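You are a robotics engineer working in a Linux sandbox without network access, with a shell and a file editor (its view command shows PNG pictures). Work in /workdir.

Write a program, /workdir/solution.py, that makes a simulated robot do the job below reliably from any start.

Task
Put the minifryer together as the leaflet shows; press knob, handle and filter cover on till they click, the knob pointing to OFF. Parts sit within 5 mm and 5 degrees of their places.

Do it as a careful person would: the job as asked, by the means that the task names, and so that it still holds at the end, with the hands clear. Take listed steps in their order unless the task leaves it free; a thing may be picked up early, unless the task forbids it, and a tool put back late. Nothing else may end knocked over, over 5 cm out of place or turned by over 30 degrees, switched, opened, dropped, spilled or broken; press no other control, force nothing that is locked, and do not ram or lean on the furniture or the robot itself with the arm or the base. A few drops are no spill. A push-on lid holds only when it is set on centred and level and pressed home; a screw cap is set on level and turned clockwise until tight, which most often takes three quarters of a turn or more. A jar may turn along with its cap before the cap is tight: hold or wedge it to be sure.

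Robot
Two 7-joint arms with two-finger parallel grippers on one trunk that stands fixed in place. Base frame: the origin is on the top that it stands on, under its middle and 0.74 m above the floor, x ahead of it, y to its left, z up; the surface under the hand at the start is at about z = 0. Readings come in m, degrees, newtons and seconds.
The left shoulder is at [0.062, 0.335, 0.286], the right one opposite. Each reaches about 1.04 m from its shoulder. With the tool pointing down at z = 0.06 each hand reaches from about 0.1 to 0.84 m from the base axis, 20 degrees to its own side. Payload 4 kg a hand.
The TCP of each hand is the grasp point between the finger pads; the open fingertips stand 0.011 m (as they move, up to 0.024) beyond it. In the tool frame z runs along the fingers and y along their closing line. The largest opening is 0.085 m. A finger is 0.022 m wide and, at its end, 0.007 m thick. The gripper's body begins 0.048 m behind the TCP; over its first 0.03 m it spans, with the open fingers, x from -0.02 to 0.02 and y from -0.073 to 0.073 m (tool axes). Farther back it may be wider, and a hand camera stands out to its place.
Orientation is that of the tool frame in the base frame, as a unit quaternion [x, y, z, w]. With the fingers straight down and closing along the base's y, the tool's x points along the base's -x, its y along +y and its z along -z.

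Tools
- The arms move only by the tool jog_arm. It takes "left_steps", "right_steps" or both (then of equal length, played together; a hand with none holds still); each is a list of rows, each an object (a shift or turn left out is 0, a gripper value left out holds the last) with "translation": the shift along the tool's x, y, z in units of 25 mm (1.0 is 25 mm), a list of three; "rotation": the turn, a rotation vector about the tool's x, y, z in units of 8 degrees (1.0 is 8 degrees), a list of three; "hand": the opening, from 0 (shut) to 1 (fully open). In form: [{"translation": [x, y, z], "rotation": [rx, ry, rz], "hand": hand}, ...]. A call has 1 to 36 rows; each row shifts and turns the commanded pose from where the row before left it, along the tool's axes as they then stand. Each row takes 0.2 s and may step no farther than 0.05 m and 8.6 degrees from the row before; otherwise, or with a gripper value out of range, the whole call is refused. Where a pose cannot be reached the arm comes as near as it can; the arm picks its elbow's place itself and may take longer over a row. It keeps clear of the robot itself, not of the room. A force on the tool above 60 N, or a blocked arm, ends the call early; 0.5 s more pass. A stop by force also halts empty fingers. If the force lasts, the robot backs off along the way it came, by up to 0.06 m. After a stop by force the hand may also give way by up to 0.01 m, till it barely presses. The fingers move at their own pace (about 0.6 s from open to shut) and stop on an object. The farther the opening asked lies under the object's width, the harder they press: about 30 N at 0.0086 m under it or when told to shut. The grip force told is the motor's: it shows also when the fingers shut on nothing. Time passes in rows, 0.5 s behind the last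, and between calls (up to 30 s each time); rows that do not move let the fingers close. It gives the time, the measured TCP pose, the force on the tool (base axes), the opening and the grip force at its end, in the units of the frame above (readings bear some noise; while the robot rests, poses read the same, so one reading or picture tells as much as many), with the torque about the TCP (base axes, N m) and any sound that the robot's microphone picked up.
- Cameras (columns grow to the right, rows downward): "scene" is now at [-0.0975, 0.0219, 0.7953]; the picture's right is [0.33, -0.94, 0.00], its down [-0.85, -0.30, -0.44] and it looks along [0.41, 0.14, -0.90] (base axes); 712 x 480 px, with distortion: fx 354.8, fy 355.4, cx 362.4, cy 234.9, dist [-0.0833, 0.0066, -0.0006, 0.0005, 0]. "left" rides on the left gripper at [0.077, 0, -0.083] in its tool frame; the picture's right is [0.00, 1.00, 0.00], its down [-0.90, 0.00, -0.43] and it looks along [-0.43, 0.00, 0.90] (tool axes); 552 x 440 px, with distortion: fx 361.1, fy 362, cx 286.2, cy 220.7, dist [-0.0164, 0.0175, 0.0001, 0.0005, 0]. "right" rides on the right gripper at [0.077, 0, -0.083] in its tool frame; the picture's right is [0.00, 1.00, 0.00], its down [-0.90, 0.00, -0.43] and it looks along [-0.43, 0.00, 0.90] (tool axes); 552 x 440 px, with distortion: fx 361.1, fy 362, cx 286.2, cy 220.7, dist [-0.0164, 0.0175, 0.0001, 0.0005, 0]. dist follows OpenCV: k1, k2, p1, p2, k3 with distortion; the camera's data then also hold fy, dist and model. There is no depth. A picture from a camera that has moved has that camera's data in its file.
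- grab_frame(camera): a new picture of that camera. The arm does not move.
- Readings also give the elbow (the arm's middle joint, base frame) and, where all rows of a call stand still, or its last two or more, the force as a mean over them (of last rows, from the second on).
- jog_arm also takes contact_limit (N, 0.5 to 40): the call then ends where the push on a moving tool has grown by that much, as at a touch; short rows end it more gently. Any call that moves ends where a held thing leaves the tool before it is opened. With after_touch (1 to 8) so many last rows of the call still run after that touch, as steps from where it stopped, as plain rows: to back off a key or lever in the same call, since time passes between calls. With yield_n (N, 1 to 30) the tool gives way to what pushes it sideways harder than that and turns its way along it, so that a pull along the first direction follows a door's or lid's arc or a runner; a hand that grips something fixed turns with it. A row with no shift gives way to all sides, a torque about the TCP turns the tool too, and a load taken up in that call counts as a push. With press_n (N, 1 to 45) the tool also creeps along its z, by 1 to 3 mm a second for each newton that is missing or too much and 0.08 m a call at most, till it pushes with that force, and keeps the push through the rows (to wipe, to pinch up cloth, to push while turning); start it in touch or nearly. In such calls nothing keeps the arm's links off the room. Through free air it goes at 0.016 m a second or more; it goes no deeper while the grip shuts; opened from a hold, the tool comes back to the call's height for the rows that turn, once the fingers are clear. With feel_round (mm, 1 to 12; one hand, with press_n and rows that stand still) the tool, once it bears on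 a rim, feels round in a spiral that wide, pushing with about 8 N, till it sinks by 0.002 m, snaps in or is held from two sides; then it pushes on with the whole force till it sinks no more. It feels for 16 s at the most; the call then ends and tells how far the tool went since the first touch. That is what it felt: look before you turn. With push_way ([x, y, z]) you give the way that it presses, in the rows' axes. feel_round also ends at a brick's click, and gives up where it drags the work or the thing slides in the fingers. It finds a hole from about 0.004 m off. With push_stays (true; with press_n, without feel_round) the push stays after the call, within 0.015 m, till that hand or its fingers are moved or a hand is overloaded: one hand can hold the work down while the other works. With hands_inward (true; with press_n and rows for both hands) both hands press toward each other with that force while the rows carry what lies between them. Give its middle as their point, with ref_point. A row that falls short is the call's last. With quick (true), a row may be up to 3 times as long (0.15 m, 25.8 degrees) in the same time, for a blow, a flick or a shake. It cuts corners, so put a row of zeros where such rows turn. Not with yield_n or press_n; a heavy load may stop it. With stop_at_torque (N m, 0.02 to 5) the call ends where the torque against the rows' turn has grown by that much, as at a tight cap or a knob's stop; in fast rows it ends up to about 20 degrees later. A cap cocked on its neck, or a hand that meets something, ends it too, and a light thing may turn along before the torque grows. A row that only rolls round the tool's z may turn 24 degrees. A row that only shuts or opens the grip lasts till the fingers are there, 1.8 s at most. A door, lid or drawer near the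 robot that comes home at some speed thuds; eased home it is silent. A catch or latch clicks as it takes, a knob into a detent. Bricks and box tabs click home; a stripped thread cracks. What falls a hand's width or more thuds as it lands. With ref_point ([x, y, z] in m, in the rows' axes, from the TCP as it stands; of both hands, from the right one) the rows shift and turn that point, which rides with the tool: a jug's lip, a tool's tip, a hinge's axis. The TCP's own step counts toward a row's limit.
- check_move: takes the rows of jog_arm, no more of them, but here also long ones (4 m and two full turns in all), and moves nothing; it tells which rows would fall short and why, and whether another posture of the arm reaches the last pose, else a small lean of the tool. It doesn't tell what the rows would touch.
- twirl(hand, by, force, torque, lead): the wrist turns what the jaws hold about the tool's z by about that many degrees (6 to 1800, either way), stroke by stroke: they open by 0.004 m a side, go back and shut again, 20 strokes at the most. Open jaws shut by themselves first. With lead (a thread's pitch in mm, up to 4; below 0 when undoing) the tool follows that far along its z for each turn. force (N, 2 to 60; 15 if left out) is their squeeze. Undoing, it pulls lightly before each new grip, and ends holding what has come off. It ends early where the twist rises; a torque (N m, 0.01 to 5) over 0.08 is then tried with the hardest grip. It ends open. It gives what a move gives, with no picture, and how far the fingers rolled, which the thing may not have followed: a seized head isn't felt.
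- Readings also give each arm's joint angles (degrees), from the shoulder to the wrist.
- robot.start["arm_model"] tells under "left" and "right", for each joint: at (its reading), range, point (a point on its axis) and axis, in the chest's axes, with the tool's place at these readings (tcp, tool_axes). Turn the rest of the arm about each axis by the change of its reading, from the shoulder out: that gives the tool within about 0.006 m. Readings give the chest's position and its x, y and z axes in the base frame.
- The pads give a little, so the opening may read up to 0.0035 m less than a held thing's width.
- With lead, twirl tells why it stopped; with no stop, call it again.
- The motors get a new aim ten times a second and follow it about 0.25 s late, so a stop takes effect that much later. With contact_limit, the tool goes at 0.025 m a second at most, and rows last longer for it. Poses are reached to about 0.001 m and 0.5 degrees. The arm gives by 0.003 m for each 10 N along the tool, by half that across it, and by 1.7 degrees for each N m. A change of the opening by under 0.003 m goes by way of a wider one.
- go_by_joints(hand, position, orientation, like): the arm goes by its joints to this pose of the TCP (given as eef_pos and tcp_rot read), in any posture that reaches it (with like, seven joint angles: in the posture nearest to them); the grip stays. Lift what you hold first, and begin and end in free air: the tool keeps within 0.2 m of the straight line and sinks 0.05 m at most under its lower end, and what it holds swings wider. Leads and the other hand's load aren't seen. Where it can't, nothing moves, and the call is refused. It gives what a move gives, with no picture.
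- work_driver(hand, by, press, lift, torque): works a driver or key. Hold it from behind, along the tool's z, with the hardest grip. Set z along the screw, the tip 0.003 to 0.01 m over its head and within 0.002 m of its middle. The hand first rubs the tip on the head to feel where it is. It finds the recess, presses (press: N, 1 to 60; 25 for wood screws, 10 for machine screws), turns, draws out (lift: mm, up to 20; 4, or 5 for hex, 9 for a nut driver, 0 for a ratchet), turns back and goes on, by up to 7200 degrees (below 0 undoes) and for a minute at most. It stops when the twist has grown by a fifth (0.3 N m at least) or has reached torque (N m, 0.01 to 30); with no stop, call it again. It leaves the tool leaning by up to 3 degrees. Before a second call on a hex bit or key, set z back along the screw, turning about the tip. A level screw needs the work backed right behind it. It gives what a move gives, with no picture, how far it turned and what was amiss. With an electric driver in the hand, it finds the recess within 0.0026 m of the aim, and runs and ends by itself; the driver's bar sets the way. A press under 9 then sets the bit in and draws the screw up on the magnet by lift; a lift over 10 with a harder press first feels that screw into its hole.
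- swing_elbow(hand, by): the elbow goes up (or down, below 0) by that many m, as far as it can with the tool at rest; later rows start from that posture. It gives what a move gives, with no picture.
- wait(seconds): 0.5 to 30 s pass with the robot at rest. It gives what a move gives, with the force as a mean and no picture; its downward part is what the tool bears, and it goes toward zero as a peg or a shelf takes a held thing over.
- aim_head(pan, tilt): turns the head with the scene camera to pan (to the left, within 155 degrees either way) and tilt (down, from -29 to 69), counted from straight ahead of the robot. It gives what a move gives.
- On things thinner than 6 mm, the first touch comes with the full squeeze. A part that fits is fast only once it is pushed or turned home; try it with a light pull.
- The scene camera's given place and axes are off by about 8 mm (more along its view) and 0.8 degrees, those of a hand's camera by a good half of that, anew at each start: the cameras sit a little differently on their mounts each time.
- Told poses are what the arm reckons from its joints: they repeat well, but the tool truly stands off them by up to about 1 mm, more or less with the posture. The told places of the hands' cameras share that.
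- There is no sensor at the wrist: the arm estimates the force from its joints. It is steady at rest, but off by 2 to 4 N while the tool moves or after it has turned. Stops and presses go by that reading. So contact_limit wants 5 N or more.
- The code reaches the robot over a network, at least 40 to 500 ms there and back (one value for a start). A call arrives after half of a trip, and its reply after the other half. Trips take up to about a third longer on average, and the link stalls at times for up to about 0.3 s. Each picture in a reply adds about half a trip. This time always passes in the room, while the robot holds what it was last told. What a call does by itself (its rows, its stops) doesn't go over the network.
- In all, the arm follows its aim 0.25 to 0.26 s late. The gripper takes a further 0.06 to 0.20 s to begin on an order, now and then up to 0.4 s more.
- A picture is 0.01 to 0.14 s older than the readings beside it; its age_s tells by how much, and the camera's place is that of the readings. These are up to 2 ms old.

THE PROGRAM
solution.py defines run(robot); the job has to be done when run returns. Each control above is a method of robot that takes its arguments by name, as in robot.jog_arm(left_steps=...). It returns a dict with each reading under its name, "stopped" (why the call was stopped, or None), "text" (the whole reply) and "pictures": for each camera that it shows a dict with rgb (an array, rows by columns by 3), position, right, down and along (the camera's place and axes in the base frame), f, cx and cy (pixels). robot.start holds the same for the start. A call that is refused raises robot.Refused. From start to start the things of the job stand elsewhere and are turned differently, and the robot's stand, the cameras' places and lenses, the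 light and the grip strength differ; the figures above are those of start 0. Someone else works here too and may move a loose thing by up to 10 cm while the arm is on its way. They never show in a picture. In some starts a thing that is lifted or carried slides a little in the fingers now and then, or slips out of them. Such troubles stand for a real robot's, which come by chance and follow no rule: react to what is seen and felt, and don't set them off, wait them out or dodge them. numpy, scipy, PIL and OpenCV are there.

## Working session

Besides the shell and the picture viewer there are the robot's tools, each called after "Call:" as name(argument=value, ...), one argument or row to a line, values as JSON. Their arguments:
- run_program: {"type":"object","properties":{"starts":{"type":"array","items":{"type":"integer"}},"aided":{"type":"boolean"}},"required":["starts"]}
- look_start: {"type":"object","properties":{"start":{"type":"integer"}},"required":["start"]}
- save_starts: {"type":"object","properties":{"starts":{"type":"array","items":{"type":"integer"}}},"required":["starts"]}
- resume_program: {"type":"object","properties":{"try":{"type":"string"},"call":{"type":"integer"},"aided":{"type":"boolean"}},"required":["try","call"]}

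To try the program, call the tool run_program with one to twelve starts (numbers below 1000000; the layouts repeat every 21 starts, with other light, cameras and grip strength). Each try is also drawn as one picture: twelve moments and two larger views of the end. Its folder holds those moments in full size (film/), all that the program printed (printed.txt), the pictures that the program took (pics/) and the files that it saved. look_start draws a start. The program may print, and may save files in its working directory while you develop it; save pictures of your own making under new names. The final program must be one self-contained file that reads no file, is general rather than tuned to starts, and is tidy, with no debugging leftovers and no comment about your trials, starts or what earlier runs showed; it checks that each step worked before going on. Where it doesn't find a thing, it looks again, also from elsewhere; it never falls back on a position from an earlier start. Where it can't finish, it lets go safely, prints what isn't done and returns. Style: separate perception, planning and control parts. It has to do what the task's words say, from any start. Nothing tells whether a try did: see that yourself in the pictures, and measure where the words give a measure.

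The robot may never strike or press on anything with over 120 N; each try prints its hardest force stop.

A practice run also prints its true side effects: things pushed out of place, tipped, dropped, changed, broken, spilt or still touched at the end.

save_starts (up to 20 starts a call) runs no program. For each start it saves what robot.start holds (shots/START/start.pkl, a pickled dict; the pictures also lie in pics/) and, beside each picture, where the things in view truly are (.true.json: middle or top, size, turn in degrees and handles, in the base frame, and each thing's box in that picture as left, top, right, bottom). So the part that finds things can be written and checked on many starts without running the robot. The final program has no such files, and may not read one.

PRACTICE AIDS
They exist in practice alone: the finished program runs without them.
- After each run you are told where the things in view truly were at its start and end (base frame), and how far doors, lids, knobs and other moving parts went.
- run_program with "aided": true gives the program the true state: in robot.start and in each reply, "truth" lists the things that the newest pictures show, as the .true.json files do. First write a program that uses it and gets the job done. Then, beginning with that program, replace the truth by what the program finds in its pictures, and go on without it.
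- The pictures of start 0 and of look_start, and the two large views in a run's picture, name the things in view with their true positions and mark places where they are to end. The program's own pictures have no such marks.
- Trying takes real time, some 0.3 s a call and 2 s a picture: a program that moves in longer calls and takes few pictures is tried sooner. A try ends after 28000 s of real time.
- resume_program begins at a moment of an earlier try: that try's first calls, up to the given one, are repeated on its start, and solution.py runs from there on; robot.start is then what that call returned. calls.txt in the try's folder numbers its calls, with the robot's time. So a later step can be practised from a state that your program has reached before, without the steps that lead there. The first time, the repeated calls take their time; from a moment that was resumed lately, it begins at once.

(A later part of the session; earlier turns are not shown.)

```bash
cd /workdir && ls && wc -l src/*.py && cat /tmp/a.txt; ps aux | grep python | head
```

```text
dev
pics
runs
shots
solution.py
src
start0
  122 src/00_geometry.py
  181 src/10_shape.py
  143 src/11_parts.py
   48 src/12_gripper.py
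  107 src/13_table.py
  161 src/20_view.py
   67 src/21_fit.py
   45 src/22_calibrate.py
   72 src/23_find.py
  192 src/24_scene.py
   54 src/30_arm.py
  211 src/31_plan.py
   69 src/32_righting.py
  125 src/40_hand.py
   45 src/41_crew.py
  205 src/42_transfer.py
  164 src/43_job.py
 2011 total
45 pan  (84,0):None (0,84):None 2s
45 control head  (-90,0):None (0,90):4.8P (0,-90):3.3 17s
45 knob  (180,0):6.1P (135,0):6.3P (-135,0):6.1P (90,0):6.5 (-90,0):5.8 (0,95):6.2P (0,-95):3.9 114s
45 basket  (-90,0):4.7P (0,90):None (0,-90):None (166,0):6.0P 17s
45 handle  (0,180):7.4P (0,90):5.1P (0,-90):7.1P 25s
45 lid  0s
45 filter  (90,0):7.5 (0,90):4.9 28s
45 filter cover  (180,0):5.7P (90,0):5.9P (0,90):5.2P 57s
agent     5828  0.0  0.0   4320  2676 ?        S    07:41   0:00 grep python
```

```bash
cd /workdir && cat src/43_job.py src/42_transfer.py
```

```text
ATTEMPTS = 12  # moves for each part
SEARCHES = 9  # rounds of pictures for a part that is lost


class Job:
    """The steps of the assembly."""

    def __init__(self, robot):
        self.crew = Crew(robot)
        self.scene = Scene({side: arm.shoulder for side, arm in self.crew.arms.items()})
        self.transfer = None  # the one that is under way
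        self.clicked = set()  # the parts that were heard to click home
        self.penalties = defaultdict(float)  # for each hand and grip that has failed

    def planner(self, part):
        return RightingPlanner(self.crew.arms, part, self.scene, self.penalties)

    def survey(self):
        for views in itertools.accumulate(self.crew.tours()):
            self.scene.survey(views)
            if len(self.scene.places) == len(PLAINEST_FIRST):
                break
        for side, hand in self.crew.hands.items():
            hand.mount_error = nudge(self.scene.mounts[side])
        if HOUSING not in self.scene.places:
            raise DeadEnd("the housing is not to be seen")

    def look_at(self, part, point):
        hand, views = self.crew.hand, []
        for vantage in self.planner(part).vantages(hand.side, hand.tool, point):
            hand.travel(vantage)
            views.append(hand.picture())
        return views

    def search(self, part):
        """Finds a part that was lost from sight. It is believed only where it has been seen from nearby."""
        scene, views, visited, tours = self.scene, [], [], self.crew.tours()
        middle, last = part.shape.bounds.mean(axis=0), scene.places.pop(part, None)
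        hunch = None if last is None else np.r_[apply(last, middle)[:2], 0.05]
        for _ in range(SEARCHES):
            visited += [] if hunch is None else [hunch]
            views += next(tours, []) if hunch is None else self.look_at(part, hunch)
            if not scene.track_fryer(views):
                scene.locate_fryer(views)
            fit = scene.find_fallen(part, views)
            hunch = apply(fit.frame, middle)
            distance = min((np.linalg.norm(hunch - point) for point in visited), default=np.inf)
            if fit.score > part.threshold and fit.cover > 0.9 and distance < 0.15:
                scene.accept(part, fit, views)
                return
            if fit.evidence < 0.8 * part.threshold or distance < 0.04:
                hunch = None
        raise DeadEnd(f"the {part.name} is not to be seen")

    def begin(self, planner, plan):
        if plan is None:
            raise Setback(f"no hand can bring the {planner.part.name} to its place")
        self.transfer = Transfer(self.crew.use(plan.side), planner, plan)
        return self.transfer

    def finish(self, transfer):
        """Lets go of the part and sees how it has come to lie."""
        part = transfer.part
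        transfer.release()
        view = transfer.hand.picture()
        transfer.rise()
        self.transfer = None
        if not transfer.plan.seats:
            self.search(part)
            return
        top = apply(self.scene.seat(part), part.shape.bounds[1] * Z)
        if not self.scene.inspect(part, [view] + self.look_at(part, top)):
            raise Setback(f"the {part.name} is not where it was put")

    def break_off(self, setback):
        """Puts back what the hand carries, and brings the hand up."""
        transfer, self.transfer = self.transfer, None
        if transfer:
            self.penalties[transfer.hand.side, transfer.grip] += 0.5 if isinstance(setback, Moved) else 3
            for step in transfer.put_back, transfer.release, transfer.rise:
                with suppress(Setback):
                    step()

    def pass_on(self, giver):
        """Hands the part over to the other hand; returns that hand's transfer."""
        plan = giver.plan.then
        taker = Transfer(self.crew.hands[plan.side], giver.planner, plan)
        giver.carry(giver.plan.goal)
        giver.watch()
        try:
            taker.take_over(giver)
        except Setback:
            taker.stand_back()
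            raise
        self.transfer, self.crew.hand = taker, taker.hand
        giver.stand_back()
        taker.watch()
        return taker

    def bring(self, part):
        """Carries the part to its seat, or to a spot from which that is easier."""
        planner, place = self.planner(part), self.scene.places[part]
        plan = planner.plan(place, self.scene.seat(part)) if tilt_of(place) < 30 else None
        transfer = self.begin(planner, plan or planner.plan_righting(place))
        transfer.take()
        transfer.lift()
        if transfer.plan.then:
            transfer = self.pass_on(transfer)
        if transfer.plan.seats:
            transfer.insert()
            self.clicked |= {part} if part.clicks else set()
        else:
            transfer.lay_down(transfer.plan.goal)
        self.finish(transfer)

    def centre(self, part):
        """Shifts a part that has play on its seat to the middle."""
        planner = self.planner(part)
        transfer = self.begin(planner, planner.plan_slide(self.scene.places[part], self.scene.seat(part)))
        if part is PAN:
            transfer.centre_pan()
        else:
            transfer.take()
            transfer.slide()
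        self.finish(transfer)

    def install(self, part):
        scene, lost, shifts = self.scene, part not in self.scene.places, 0
        for _ in range(ATTEMPTS):
            try:
                if lost:
                    self.search(part)
                    lost = False
                if not (part in self.clicked if part.clicks else scene.seated(part)):
                    self.bring(part)
                elif shifts < 3 and scene.astray(part) > part.slack + shifts * 0.4 * MM:
                    shifts += 1
                    self.centre(part)
                else:
                    scene.fryer.append(part)
                    return
            except Setback as setback:
                print("Trying again:", setback)
                self.break_off(setback)
                lost = True
        raise DeadEnd(f"the {part.name} could not be fitted")

    def run(self):
        try:
            self.survey()
            for part in STEPS:
                if part not in self.scene.fryer:
                    self.install(part)
        except (Setback, DeadEnd) as reason:
            print("Giving up:", reason)
        with suppress(Setback):
            self.crew.rest(self.crew.hand)
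        for part in STEPS:
            if part not in self.scene.fryer or self.scene.astray(part) > 5 * MM:
                print(f"Not done: the {part.name} is not in its place")


def run(robot):
    Job(robot).run()
LET_GO_HEIGHT = 12 * MM  # over its seat, up to which a part that does not click may be let go
ROOM_IN_PAN = 60.5 * MM, 67.3 * MM  # for the shut fingertips, from its middle along x and y


class Transfer:
    """One hand's work on one part, from the approach to the release."""

    def __init__(self, hand, planner, plan):
        self.hand, self.planner, self.plan = hand, planner, plan
        self.scene, self.part, self.grip = planner.scene, planner.part, plan.grip
        self.opening = self.grip.width + 2 * self.grip.play
        self.held = None  # the part's pose in the tool frame, while it is in the fingers
        self.origin = None  # the part's pose before it was lifted

    def tool_for(self, place):
        return place @ inverse(self.held)

    def height_over(self, seat):
        return (inverse(seat) @ self.hand.tool @ self.held)[2, 3]

    def check_grip(self):
        if abs(self.hand.width - self.grip.width) > 5 * MM:
            raise Setback(f"the {self.part.name} is not in the fingers")

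    def watch(self):
        """Takes a picture and sees how the part lies in the fingers."""
        view = self.hand.picture()
        self.check_grip()
        held = self.scene.track_held(self.part, self.held, view)
        if held is None:
            raise Setback(f"the {self.part.name} is not seen in the fingers")
        self.held = held
        return view

    def sight(self):
        """Takes a picture of the part before the fingers; returns the tool pose that takes it."""
        if not self.scene.track(self.part, [self.hand.picture()]):
            raise Moved(f"the {self.part.name} is not where it was")
        return self.scene.places[self.part] @ self.grip.take

    def take(self):
        hand, planner, back = self.hand, self.planner, shift(z=-STAND_OFF)
        hand.travel(planner.perch(hand.side, self.scene.places[self.part] @ self.grip.take @ back))
        take = self.sight()
        hand.move(planner.overhead(take @ back))
        hand.open(self.opening)
        hand.move(take @ back, pace=CARRY_PACE)
        take = self.sight()
        if hand.feel_to(take @ shift(z=-0.8 * STAND_OFF), take) and gap(hand.tool, take)[0] > 2.5 * MM:
            raise Setback(f"the fingers met something on their way to the {self.part.name}")
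        take = self.sight()
        if gap(hand.tool, take)[0] > 4 * MM:
            hand.feel_to(take)
        hand.open(0)
        miss = step_between(hand.tool, take)
        self.held = shift(miss[0], 0, miss[2]) @ inverse(self.grip.take)
        self.check_grip()

    def lift(self):
        self.origin = self.hand.tool @ self.held
        self.held = inverse(self.grip.hold) @ self.grip.take @ self.held
        self.hand.move(self.planner.lifted(self.hand.tool, self.grip.hold), pace=GENTLE_PACE)
        self.watch()

    def carry(self, goal):
        hand, planner, hold = self.hand, self.planner, inverse(self.held)
        ends, tools = [planner.lifted(tool, hold) for tool in (hand.tool, goal @ hold)], None
        if max(tilt_of(tool @ self.held) for tool in ends) < 30:
            tools = planner.route(hand.side, *ends, hold, self.grip.width)[1]
        hand.move(*tools or planner.swing(hand.side, *ends, hold), pace=CARRY_PACE)

    def take_over(self, giver):
        """Takes hold of the part that the other hand holds out."""
        hand = self.hand
        hand.travel(self.scene.places[self.part] @ self.grip.take @ shift(z=-PASSING_ROOM))
        giver.watch()
        place = self.scene.places[self.part]
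        hand.move(place @ self.grip.take @ shift(z=-0.05), pace=CARRY_PACE)
        if hand.feel_to(place @ self.grip.take):
            raise Setback(f"the fingers met something on their way to the {self.part.name}")
        hand.open(0)
        self.check_grip()
        self.held, self.origin = inverse(hand.tool) @ place, self.plan.goal

    def stand_back(self):
        """Leaves the part to the other hand."""
        self.held = None
        self.hand.open(FULL_OPENING)
        self.hand.follow([self.hand.tool @ shift(z=-PASSING_ROOM)], CARRY_PACE)
        Crew.rest(self.hand)

    def lay_down(self, goal):
        self.carry(goal)
        self.hand.move(self.tool_for(shift(z=0.04) @ goal), pace=CARRY_PACE)
        self.hand.feel_to(self.tool_for(shift(z=-0.01) @ goal))

    def watch_seat(self):
        """Takes a picture that shows the part and its host; returns the seat."""
        scene, part, view = self.scene, self.part, self.watch()
        if not scene.track_fryer([view], follow=part is not PAN):  # the pan hides too much of the housing
            raise Moved("the fryer is not where it was")
        if part.host is not HOUSING:
            scene.track(part.host, [view], upright_prior(1, 0.2, 0.2, 0.5))
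        return nearest_twin(part, scene.seat(part), self.plan.goal)

    def aim(self):
        """Holds the part just over the mouth of its seat, correcting by pictures; returns the seat."""
        for clearance in (0.025, 0.005, 0.004, 0.004):
            seat = self.watch_seat()
            tool = self.tool_for(seat @ shift(0, -self.part.shy, self.part.entry + clearance))
            miss = np.linalg.norm((tool - self.hand.tool)[:2, 3])
            self.hand.move(raised(tool, self.hand.tool[2, 3]), tool, pace=GENTLE_PACE)
            if clearance < 0.005 and miss < 1 * MM:
                break
        return seat

    def insert(self):
        """Lowers the part onto its seat, and presses it home if it has to click."""
        hand, part = self.hand, self.part
        self.carry(self.plan.goal @ shift(y=-part.shy))
        for attempt in range(3):
            seat, hand.clicked = self.aim(), False
            if part is PAN:
                self.lower_pan(seat)
            else:
                hand.feel_to(*(self.tool_for(seat @ shift(z=z)) for z in (part.entry + 0.004, -0.005)))
            if part.clicks:
                self.press_home(seat)
            elif attempt and self.height_over(seat) > LET_GO_HEIGHT:
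                hand.press(10, feel_round=4)
            if hand.clicked if part.clicks else self.height_over(seat) < LET_GO_HEIGHT:
                self.origin = None
                return
            hand.move(shift(z=part.entry + 0.025 - self.height_over(seat)) @ hand.tool, pace=GENTLE_PACE)
        raise Setback(f"the {part.name} would not go home")

    def press_home(self, seat):
        if not self.hand.clicked and self.height_over(seat) < self.part.entry / 2:
            self.hand.press(20)
        if not self.hand.clicked:
            self.hand.press(22, feel_round=4)
        if self.hand.clicked and self.part is HANDLE:
            self.slide()

    def lower_pan(self, seat):
        """Inside the housing the hand comes upright, so that its outer finger passes the housing's wall."""
        hand, grip, hanging = self.hand, self.grip, self.held
        halfway = self.tool_for(seat @ shift(z=0.037))
        if hand.feel_to(halfway):
            return
        out = np.sign(grip.leave[0, 3])
        slid = np.subtract(*(apply(held, RIM * (out, 1, 1)) for held in (hanging, inverse(grip.hold))))
        self.held = shift(slid[0], 0, slid[2]) @ inverse(grip.leave)
        way = [self.tool_for(seat @ shift(out * x * MM, 0, z * MM)) for x, z in ((3, 37), (3, 15), (-0.5, 5), (-0.5, -2))]
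        hand.move(way[0], pace=GENTLE_PACE)
        if hand.feel_to(*way[1:], limit=12) and self.height_over(seat) > LET_GO_HEIGHT:
            self.held = hanging
            hand.move(way[0], halfway, pace=GENTLE_PACE)

    def slide(self):
        """Shifts the part, which rests on its host, to its home."""
        place = level(self.hand.tool @ self.held)
        home = nearest_twin(self.part, self.scene.home(self.part), place)
        self.hand.feel_to(shift(z=place[2, 3] - home[2, 3] + 0.5 * MM) @ home @ inverse(place) @ self.hand.tool)

    def centre_pan(self):
        """Pushes the pan to the middle of the housing, from inside and with the shut fingertips."""
        hand, place, seat = self.hand, self.scene.places[PAN], self.plan.goal
        middle = place @ pinch((0, 0, 88), 90 * np.sign(-self.grip.leave[1, 0]), 0, 0)
        hand.travel(self.planner.perch(hand.side, middle))
        hand.move(self.planner.overhead(middle))
        hand.open(0)
        if not hand.feel_to(shift(z=0.02) @ middle, middle):
            for axis, room, miss in zip(place[:3, :2].T, ROOM_IN_PAN, step_between(place, seat)):
                if abs(miss) > 1.2 * MM:
                    hand.move(shift(*axis * np.sign(miss) * (room - 6 * MM)) @ middle, pace=CARRY_PACE)
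                    hand.feel_to(shift(*axis * (np.sign(miss) * room + miss)) @ middle)
                    hand.move(middle, pace=CARRY_PACE)
        hand.move(self.planner.overhead(middle), pace=CARRY_PACE)
        hand.open(FULL_OPENING)

    def release(self):
        hand = self.hand
        if self.held is not None:
            self.scene.places[self.part], self.held = hand.tool @ self.held, None
            hand.open(max(self.opening, hand.width + 10 * MM))
        away = hand.tool @ shift(z=-STAND_OFF * (hand.tool[2, 3] < self.planner.clear_height))
        hand.move(away, self.planner.overhead(away), pace=CARRY_PACE)
        hand.open(FULL_OPENING)

    def rise(self):
        self.hand.move(self.planner.perch(self.hand.side, self.hand.tool))

    def put_back(self):
        """Lays the part down, if it is still in the fingers: where it was taken, or else right below."""
        hand = self.hand
        if self.held is not None and self.origin is not None and hand.width > 3 * MM:
            try:
                hand.follow([self.planner.lifted(hand.tool, inverse(self.held))], GENTLE_PACE)
                self.lay_down(self.origin)
            except Setback:
                lowest = extent(self.part.shape.boxes, hand.tool @ self.held)[0][2]
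                hand.feel_to(shift(z=-lowest * (hand.width > 3 * MM)) @ hand.tool)
```

```bash
cd /workdir && cat src/40_hand.py src/41_crew.py src/31_plan.py src/32_righting.py
```

```text
# ======================================================================
# Control
# ======================================================================

MOST_ROWS = 36
FREE_PACE, CARRY_PACE, GENTLE_PACE, TOUCH_PACE = 0.04, 0.025, 0.01, 0.004  # metres a row
TOUCH = 8  # newtons


class Setback(Exception):
    """Something did not go as planned; the step may be tried again."""


class Moved(Setback):
    """A thing is no longer where it was seen."""


class DeadEnd(Exception):
    """The job cannot be finished."""


class Hand:
    """One arm with its gripper and its camera."""

    def __init__(self, robot, side):
        self.robot, self.side, self.reply = robot, side, robot.start
        chest = pose(np.array(robot.start["chest axes"]).T, robot.start["chest position"])
        self.arm = Arm(robot.start["arm_model"][side], chest)
        self.bias = np.zeros(3)  # from the told place of the tool to the one that its camera is told by
        self.mount_error = np.eye(4)  # of its camera
        self.clicked = False

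    def call(self, control, **arguments):
        try:
            self.reply = getattr(self.robot, control)(**arguments)
        except self.robot.Refused as refusal:
            raise Setback(f"the {self.side} arm refused: {refusal}") from refusal
        self.clicked |= any(sound in str(self.reply.get("heard")) for sound in ("snap", "click"))
        return self.reply["stopped"]

    def jog(self, rows, **options):
        return self.call("jog_arm", **{f"{self.side}_steps": rows}, **options)

    @property
    def tool(self):
        axes = Rotation.from_quat(self.reply[f"{self.side}_tcp_rot"]).as_matrix()
        return pose(axes, self.reply[f"{self.side}_eef_pos"] + self.bias)

    @property
    def width(self):
        return float(np.clip(self.reply[f"{self.side}_width"], 0, FULL_OPENING))

    def picture(self):
        self.call("wait", seconds=0.5)
        view = View(self.robot.grab_frame(camera=self.side)["pictures"][self.side], self.side, self.width)
        view.correct(self.mount_error)
        self.bias = self.bias + view.tool[:3, 3] - self.tool[:3, 3]
        return view

    def follow(self, goals, pace, **options):
        """Moves the tool along straight lines through the goals; returns why it was stopped, or None."""
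        poses = [self.tool]
        for goal in goals:
            start, (distance, angle) = poses[-1], gap(poses[-1], goal)
            count = int(max(distance / pace, angle / min(280 * pace, 8))) + 1
            poses += [start @ nudge(step_between(start, goal) * (i + 1) / count) for i in range(count)]
        steps = [step_between(a, b) for a, b in zip(poses, poses[1:])]
        rows = [{"translation": (step[:3] / 0.025).tolist(), "rotation": (np.degrees(step[3:]) / 8).tolist()}
                for step in steps]
        for first in range(0, len(rows), MOST_ROWS):
            stopped = self.jog(rows[first:first + MOST_ROWS], **options)
            if stopped:
                return stopped
        return None

    def move(self, *goals, pace=FREE_PACE):
        """Moves through free air, and checks that the tool arrived."""
        for _ in range(2):
            stopped = self.follow(goals, pace)
            if stopped:
                raise Setback(f"the {self.side} arm was stopped: {stopped}")
            distance, angle = gap(self.tool, goals[-1])
            if distance < 3 * MM and angle < 1.5:
                return
            if distance > 0.03:
                break
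            goals = goals[-1:]
        raise Setback(f"the {self.side} arm fell short of its goal by {distance / MM:.0f} mm and {angle:.0f} degrees")

    def feel_to(self, *goals, limit=TOUCH):
        """Moves slowly through the goals; tells whether it ended early at a touch."""
        return bool(self.follow(goals, TOUCH_PACE, contact_limit=limit))

    def travel(self, goal):
        """Brings the hand from one pose high in the air to another, if need be by way of a third."""
        if max(gap(self.tool, goal) / np.array([0.005, 2])) < 1:
            return
        for x, z in ((0.4, 0.15), (0.5, 0.1), (0.3, 0.25), (0.4, 0.2)):
            if self.swing_to(goal):
                return
            halfway = shift(*self.arm.shoulder + (x, 0, z)) @ turn(Y, 180)
            if not self.swing_to(halfway):
                self.move(raised(self.tool, halfway[2, 3]), halfway)
        raise Setback(f"the {self.side} arm finds no way")

    def swing_to(self, goal):
        """Goes by the joints, and ends with the elbow upright; tells whether the arm found a way."""
        try:
            stopped = self.call("go_by_joints", hand=self.side, position=goal[:3, 3].tolist(),
                                orientation=Rotation.from_matrix(goal[:3, :3]).as_quat().tolist(),
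                                like=self.arm.solve([goal])[0][0].tolist())
        except Setback:
            return False
        if stopped:
            raise Setback(f"the {self.side} arm was stopped: {stopped}")
        return True

    def open(self, width):
        self.jog([{"hand": min(width / FULL_OPENING, 1.0)}, {}, {}])

    def press(self, force, **options):
        """Pushes straight down with the force."""
        self.jog([{}] * 8, press_n=force, push_way=(-self.tool[2, :3]).tolist(), **options)


# Poses from which the left hand sees the table (x, y, z, yaw, lean); the right hand's are mirrored.
LOOKOUTS = ((0.36, 0.30, 0.42, 80, 15), (0.48, 0.32, 0.40, 125, 15), (0.36, 0.25, 0.42, 180, -10),
            (0.33, 0.15, 0.42, -90, 0), (0.40, 0.10, 0.40, 30, -5))
DETOURS = ((0, 0, 0, 0, 0), (-0.06, 0, -0.02, 25, 0), (-0.02, -0.04, 0.03, -25, 0))  # added to them, to look again
REST = (0.33, 0.33, 0.76, 180, -50)


def station(side, x, y, z, yaw, lean):
    mirror = 1 if side == "left" else -1
    return shift(x, mirror * y, z) @ turn(Z, mirror * yaw) @ turn(Y, 180 - lean)


class Crew:
    """Both hands. One works at a time, while the other rests out of its way."""

    def __init__(self, robot):
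        self.hands = {side: Hand(robot, side) for side in ("left", "right")}
        self.arms = {side: hand.arm for side, hand in self.hands.items()}
        self.hand = self.hands["right"]

    def use(self, side):
        if side != self.hand.side:
            self.rest(self.hand)
            self.hand = self.hands[side]
        if self.hand.width < FULL_OPENING - 2 * MM:
            self.hand.open(FULL_OPENING)
        return self.hand

    @staticmethod
    def rest(hand):
        hand.travel(station(hand.side, *REST))

    def tours(self):
        """Yields sets of views of the whole table, each from other places."""
        for detour in DETOURS:
            views = []
            for side in self.hands:
                hand = self.use(side)
                for lookout in LOOKOUTS:
                    with suppress(Setback):
                        hand.travel(station(side, *np.add(lookout, detour)))
                        views.append(hand.picture())
            yield views


TABLE_TOP = np.array([[[-1, -2, -0.1], [2, 2, -2 * MM]]])
PERCH_HEIGHT = 0.31  # from here an empty hand may travel by its joints
STAND_OFF = 0.07  # how far before a grip the hand stops to look
RELAY_COST = 4  # of laying a part down in between to take it anew


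@dataclass
class Plan:
    """How one hand brings a part to a goal."""
    side: str
    grip: Grip
    goal: np.ndarray  # the part's pose at the end
    cost: float
    seats: bool  # whether the goal is the part's seat
    then: "Plan" = None  # what the other hand does with it, if the goal is in the air


def raised(frame, height):
    return shift(z=max(height - frame[2, 3], 0)) @ frame


class Planner:
    """Chooses the hand, the grip and the route for a part, given where the other things stand."""

    def __init__(self, arms, part, scene, penalties):
        self.arms, self.part, self.scene, self.penalties = arms, part, scene, penalties
        self.things = [(shape.boxes, place) for shape, place in scene.others(part)]
        self.ground = [(shape.boxes, shift(z=-2 * MM) @ place) for shape, place in scene.boards] + [(TABLE_TOP, np.eye(4))]
        self.unknown = self.beyond(*scene.bounds)
        self.clear_height = max(extent(*thing)[1][2] for thing in self.things[:-1]) + 0.022

    @staticmethod
    def beyond(low, high):
        """Boxes for the space beside and behind the parts, where walls or the leaning leaflet may be."""
        room = Shape(1)
        room.box(span(2000), (max(470, high[1] / MM + 70), 2000), span(2000))
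        room.box(span(2000), (min(-470, low[1] / MM - 120), -2000), span(2000))
        for x, z in ((540, 60), (580, 120), (620, 180), (660, 240), (700, 280), (740, 2000)):
            room.box((x, 2000), span(2000), (-2000, z))
        return room.boxes

    def clearance(self, boxes, frames):
        return min(separation(boxes, frame, *obstacle) for frame in frames for obstacle in self.things + self.ground)

    def trespass(self, boxes, frames):
        return max(0, -min(separation(boxes, frame, self.unknown, np.eye(4)) for frame in frames))

    def overhead(self, tool):
        """The pose above this one at which an empty hand is clear of everything."""
        return raised(tool, self.clear_height + 0.03)

    def perch(self, side, tool):
        """A pose high above this one and well within the arm's reach."""
        reach = self.arms[side].reach(tool) * (1, 1, 0)
        return raised(shift(*unit(reach) * min(0.58 - np.linalg.norm(reach), 0)) @ tool, PERCH_HEIGHT)

    def vantages(self, side, tool, point):
        """Two poses high in the air, and as near the tool's as may be, from which the hand's camera sees the point."""
        arm, hand, down = self.arms[side], gripper_boxes(FULL_OPENING), turn(Y, 180)
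        eye, sight = (down @ CAMERA_MOUNT)[:3, [3, 2]].T
        height = PERCH_HEIGHT + 0.03 - point[2]
        aside = shift(sight[0] / sight[2] * (height + eye[2]) - eye[0], 0, height) @ down
        for lean in (0, 10, 20, 30):
            tipped = shift(*point) @ turn(unit(np.cross(point - arm.shoulder, Z)), lean)
            poses = [raised(tipped @ turn(Z, yaw) @ aside, PERCH_HEIGHT) for yaw in range(0, 360, 20)]
            joints, margins = arm.solve(poses + [tool])
            good = [i for i, at in enumerate(poses)
                    if margins[i] > 10 and not self.trespass(hand, [at]) and self.clearance(hand, [at]) > 0.04]
            pairs = [(a, b) for a in good for b in good if 50 < gap(poses[a], poses[b])[1] < 90]
            if pairs:
                best = min(pairs, key=lambda pair: np.abs(np.diff(joints[[-1, *pair]], axis=0)).sum())
                return [poses[i] for i in best]
        return []

    def lifted(self, tool, hold):
        """The pose above this one at which the hand and the part in it are clear of everything."""
        lowest = min(extent(self.part.shape.boxes, tool @ inverse(hold))[0][2], extent(gripper_boxes(0), tool)[0][2])
        return shift(z=max(self.clear_height - lowest, 0)) @ tool

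    def sweeps(self, side, start, end, hold):
        """Ways from one tool pose to another that swing round the shoulder and keep the part level."""
        arm = self.arms[side]
        joints = arm.solve([start, end])[0]
        first, last = (np.array([np.hypot(x, y), np.arctan2(y, x), z]) for x, y, z in
                       (tool[:3, 3] - arm.shoulder for tool in (start, end)))
        places = [tool @ inverse(hold) for tool in (start, end)]
        tilts = [step_between(level(place), place) for place in places]
        spin = np.diff(joints * arm.signs, axis=0)[0] @ (1, 0, 0, 0, -0.6, 0, -1)
        spin += wrap(yaw_of(places[1]) - yaw_of(places[0]) - spin)
        middle = np.array([0.35, -0.4 * np.sign(arm.shoulder[1]), max(first[2], last[2])])
        for stops in ([], [(middle, 0), (middle, 1)], [(middle, 0.2), (middle, 0.8)], [(middle, 0.5)]):
            knots = np.array([np.r_[polar, share] for polar, share in [(first, 0), *stops, (last, 1)]])
            tools = [start]
            for a, b in zip(knots, knots[1:]):
                count = int(np.abs((b - a) / (0.08, 0.17, 0.08, 20 / (abs(spin) + 1))).max()) + 1
                for radius, azimuth, z, share in np.linspace(a, b, count + 1)[1:]:
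                    tilt = tilts[1] + (tilts[0] - tilts[1]) * max(1 - len(tools) / 4, 0)
                    axes = (turn(Z, yaw_of(places[0]) + share * spin) @ nudge(tilt) @ hold)[:3, :3]
                    tools.append(pose(axes, arm.shoulder + (radius * np.cos(azimuth), radius * np.sin(azimuth), z)))
            yield tools[:-1] + [end]

    def swing(self, side, start, end, hold):
        """The way from one tool pose to another on which the joints turn evenly, however the part tips."""
        first, last = self.arms[side].solve([start, end])[0]
        postures = np.linspace(first, last, int(np.abs(last - first).max() / 12) + 2)
        return [self.lifted(self.arms[side].tool(joints), hold) for joints in postures]

    def strain(self, side, tools):
        """The cost of following these tool poses, by how near the arm comes to its limits."""
        joints, margins = self.arms[side].solve(tools)
        if margins.min() < 3 or np.abs(np.diff(joints, axis=0)).max() > 100:
            return np.inf
        return max(0, 25 - margins.min()) ** 2 / 120

    def route(self, side, start, end, hold, width):
        """The cost and the tool poses of the best way to carry the part between two lifted poses."""
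        hand, load, best = gripper_boxes(width), self.part.shape.boxes, (np.inf, None)
        for tools in self.sweeps(side, start, end, hold):
            cost = self.strain(side, tools) + 0.02 * len(tools)
            places = [tool @ inverse(hold) for tool in tools]
            cost += 100 * (self.trespass(hand, tools) + self.trespass(load, places) - self.trespass(load, places[:1]))
            if cost < best[0] and min(self.clearance(hand, tools), self.clearance(load, places)) > 0.012:
                best = cost, tools
        return best

    def cost_at(self, side, tool, grip, short=0.0):
        """The cost of bringing the open hand down to this pose, or to so far short of it, and away again."""
        tool = shift(z=short) @ tool
        near = tool @ shift(z=-STAND_OFF)
        way = [tool, tool @ shift(z=-STAND_OFF / 2), near, self.overhead(near), self.perch(side, near)]
        cost = self.strain(side, way)
        if cost == np.inf:
            return cost
        hand = gripper_boxes(min(grip.width + 2 * grip.play, FULL_OPENING))
        fingers = min(self.clearance(boxes[:TIP_BOXES], way[:1]) for boxes in (hand, gripper_boxes(grip.width)))
        body = self.clearance(hand[TIP_BOXES:], way[:4])
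        if fingers < 0 or body < 2 * MM:
            return np.inf
        return cost + 100 * self.trespass(hand, way) + 300 * max(12 * MM - body, 0) + 1000 * max(3 * MM - fingers, 0)

    def ways_to_take(self, place, grips):
        costs = {(side, grip): grip.cost + self.penalties[side, grip] + self.cost_at(side, place @ grip.take, grip)
                 for side, grip in grips}
        return {key: cost for key, cost in costs.items() if cost < np.inf}

    def ways_to_leave(self, goals, grips, seats):
        plans = [Plan(side, grip, goal, self.cost_at(side, goal @ grip.leave, grip, self.part.drop + 8 * MM), seats)
                 for side, grip in grips for goal in goals]
        return [plan for plan in plans if plan.cost < np.inf]

    def join(self, place, takes, leaves, limit):
        """The cheapest plan, under the limit, that joins a way to take the part with a way to leave it."""
        best = None
        options = [replace(plan, cost=plan.cost + takes.get((plan.side, plan.grip), np.inf)) for plan in leaves]
        for plan in sorted(options, key=lambda option: option.cost):
            if plan.cost >= limit - 0.2:
                break
            grip = plan.grip
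            ends = (self.lifted(tool, grip.hold) for tool in (place @ grip.take, plan.goal @ grip.hold))
            plan.cost += self.route(plan.side, *ends, grip.hold, grip.width)[0]
            if plan.cost < limit:
                best, limit = plan, plan.cost
        return best

    @cached_property
    def free_spots(self):
        """Poses on the table, with room round them, at which the part could be laid down."""
        bounds = self.part.shape.bounds
        middle, radius = shift(*-bounds.mean(axis=0)[:2]), np.linalg.norm(np.ptp(bounds, axis=0)[:2]) / 2
        probe, spots = np.array([[[0, 0, 0.012], [0, 0, 0.3]]]), []
        for x, y in itertools.product(np.arange(0.18, 0.47, 0.03), np.arange(-0.6, 0.61, 0.03)):
            free = min(separation(probe, shift(x, y), *thing) for thing in self.things + [(self.unknown, np.eye(4))])
            if free > radius:
                spots.append((min(free - radius, 0.07) - 0.1 * np.hypot(2 * (x - 0.36), y), x, y))
        poses, chosen = [], []
        for _, *spot in sorted(spots, reverse=True):
            if len(chosen) < 4 and all(np.hypot(*np.subtract(spot, other)) > 0.12 for other in chosen):
                frames = [shift(*spot) @ turn(Z, yaw) @ middle for yaw in range(0, 360, 45)]
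                heights = [self.scene.support(self.part, frame, 5 * MM) for frame in frames]
                flat = [shift(z=height) @ frame for frame, height in zip(frames, heights) if height is not None]
                poses += flat
                chosen += [spot] * bool(flat)
        return poses

    def plan(self, place, seat):
        """The best plan that takes the part to its seat, or to a spot from which that is easy; else None."""
        grips = list(itertools.product(self.arms, self.part.grips))
        takes = self.ways_to_take(place, grips)
        seatings = self.ways_to_leave([seat @ turn(Z, twin) for twin in self.part.twins],
                                      [(side, grip) for side, grip in grips if grip.seats], True)
        best = self.join(place, takes, seatings, np.inf)
        easiest = sorted(takes, key=takes.get)[:6]
        for spot in self.free_spots if takes else ():
            limit = (best.cost if best else np.inf) - RELAY_COST
            if takes[easiest[0]] + 1 > limit:
                break
            again = self.ways_to_take(spot, {(plan.side, plan.grip) for plan in seatings})
            second = self.join(spot, again, seatings, limit - takes[easiest[0]])
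            first = second and self.join(place, takes, self.ways_to_leave([spot], easiest, False), limit - second.cost)
            if first:
                best = replace(first, cost=first.cost + second.cost + RELAY_COST)
        return best

    def plan_slide(self, place, seat):
        """The best plan that takes hold of a part on its host, to slide it to the middle of its seat; else None."""
        plans = [Plan(side, replace(grip, take=grip.leave, hold=grip.leave), nearest_twin(self.part, seat, place),
                      grip.cost + self.penalties[side, grip] + self.cost_at(side, place @ grip.leave, grip, 8 * MM), True)
                 for side in self.arms for grip in self.part.grips if grip.seats]
        return min((plan for plan in plans if plan.cost < np.inf), key=lambda plan: plan.cost, default=None)


MEETING_POINTS = (0.38, 0, 0.42), (0.44, 0, 0.38)  # where one hand may pass a part to the other
PASSING_ROOM = 0.13  # how far a hand stands back before it takes a part over, or after it has let go


def makeshift_grips(part, place):
    """Grips for a part that lies anyhow: across those of its faces that stand about upright."""
    boxes, grips = part.shape.boxes, []
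    ground = extent(boxes, place)[0][2]
    for (point, normal, width), side, lean in itertools.product(part.holds, (1, -1), range(-45, 46, 15)):
        across, width = side * place[:3, :3] @ normal, width * MM
        if abs(across[2]) > 0.5:
            continue
        along = unit(across * across[2] - Z)
        axes = pose(np.c_[np.cross(across, along), across, along], apply(place, np.multiply(point, MM))) @ turn(Y, lean)
        for depth in np.arange(12, -3, -2) * MM:
            tool = axes @ shift(z=depth - fingertip(width))
            if (extent(gripper_boxes(width), tool)[0][2] > ground + 2.5 * MM
                    and separation(gripper_boxes(width + 2 * Grip.play), tool, boxes, place) > 1 * MM):
                cost = (lean / 25) ** 2 + 8 * across[2] ** 2 + 60 * (12 * MM - depth)
                grips.append(Grip(*[inverse(place) @ tool] * 3, width, cost, seats=False))
                break
    return grips


class RightingPlanner(Planner):
    """Plans how a part that has fallen over, or lies in a tight spot, is stood upright where there is room."""

    def ways_to_stand(self, grips):
        """For each hand and grip that can stand the part upright, the cheapest plan."""
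        slanted = [(side, grip) for side, grip in grips if grip.take[2, 2] < -0.6]
        plans = sorted(self.ways_to_leave(self.free_spots, slanted, False), key=lambda plan: -plan.cost)
        return {(plan.side, plan.grip): plan for plan in plans}

    def meeting(self, side, grip, then):
        """The cheapest plan that holds the part out for the other hand."""
        room = min(separation(gripper_boxes(a), grip.take, gripper_boxes(b), then.grip.take)
                   for a, b in ((grip.width, then.grip.width), (grip.width, FULL_OPENING), (FULL_OPENING, then.grip.width)))
        best = Plan(side, grip, np.eye(4), np.inf, False)
        if room < 4 * MM or grip.take[:3, 2] @ then.grip.take[:3, 2] > 0.1:
            return best
        across = unit(self.arms[then.side].shoulder - self.arms[side].shoulder)
        facing = Rotation.align_vectors([across], [grip.take[:3, 2] - then.grip.take[:3, 2]])[0].as_matrix()
        between = pose(facing) @ shift(*-(grip.take + then.grip.take)[:3, 3] / 2)
        for point, roll in itertools.product(MEETING_POINTS, range(0, 360, 30)):
            goal = shift(*point) @ turn(across, roll) @ between
            ways = [[goal @ one.take, goal @ one.take @ shift(z=-PASSING_ROOM)] for one in (grip, then.grip)]
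            cost = self.strain(side, ways[0]) + self.strain(then.side, ways[1]) + 100 * max(0.015 - room, 0)
            if cost < best.cost and min(self.clearance(gripper_boxes(FULL_OPENING), ways[0] + ways[1]),
                                        self.clearance(self.part.shape.boxes, [goal])) > 0.04:
                best = Plan(side, grip, goal, cost, False, then)
        return best

    def plan_righting(self, place):
        """The best plan that stands the part upright, with one hand or else with both; None if there is none."""
        takes = self.ways_to_take(place, itertools.product(self.arms, makeshift_grips(self.part, place)))
        plans = [replace(plan, cost=plan.cost + takes[key]) for key, plan in self.ways_to_stand(takes).items()]
        best = min(plans, key=lambda plan: plan.cost, default=None)
        standings = self.ways_to_stand(itertools.product(self.arms, makeshift_grips(self.part, np.eye(4))))
        pairs = [(takes[side, grip] + then.grip.cost + then.cost + RELAY_COST, side, grip, then)
                 for side, grip in takes for then in standings.values() if then.side != side]
        for cost, *pair in sorted(pairs, key=lambda pair: pair[0]):
            if best and cost > best.cost - 0.3:
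                break
            plan = self.meeting(*pair)
            if plan.cost + cost < (best.cost if best else np.inf):
                best = replace(plan, cost=plan.cost + cost)
        return best
```

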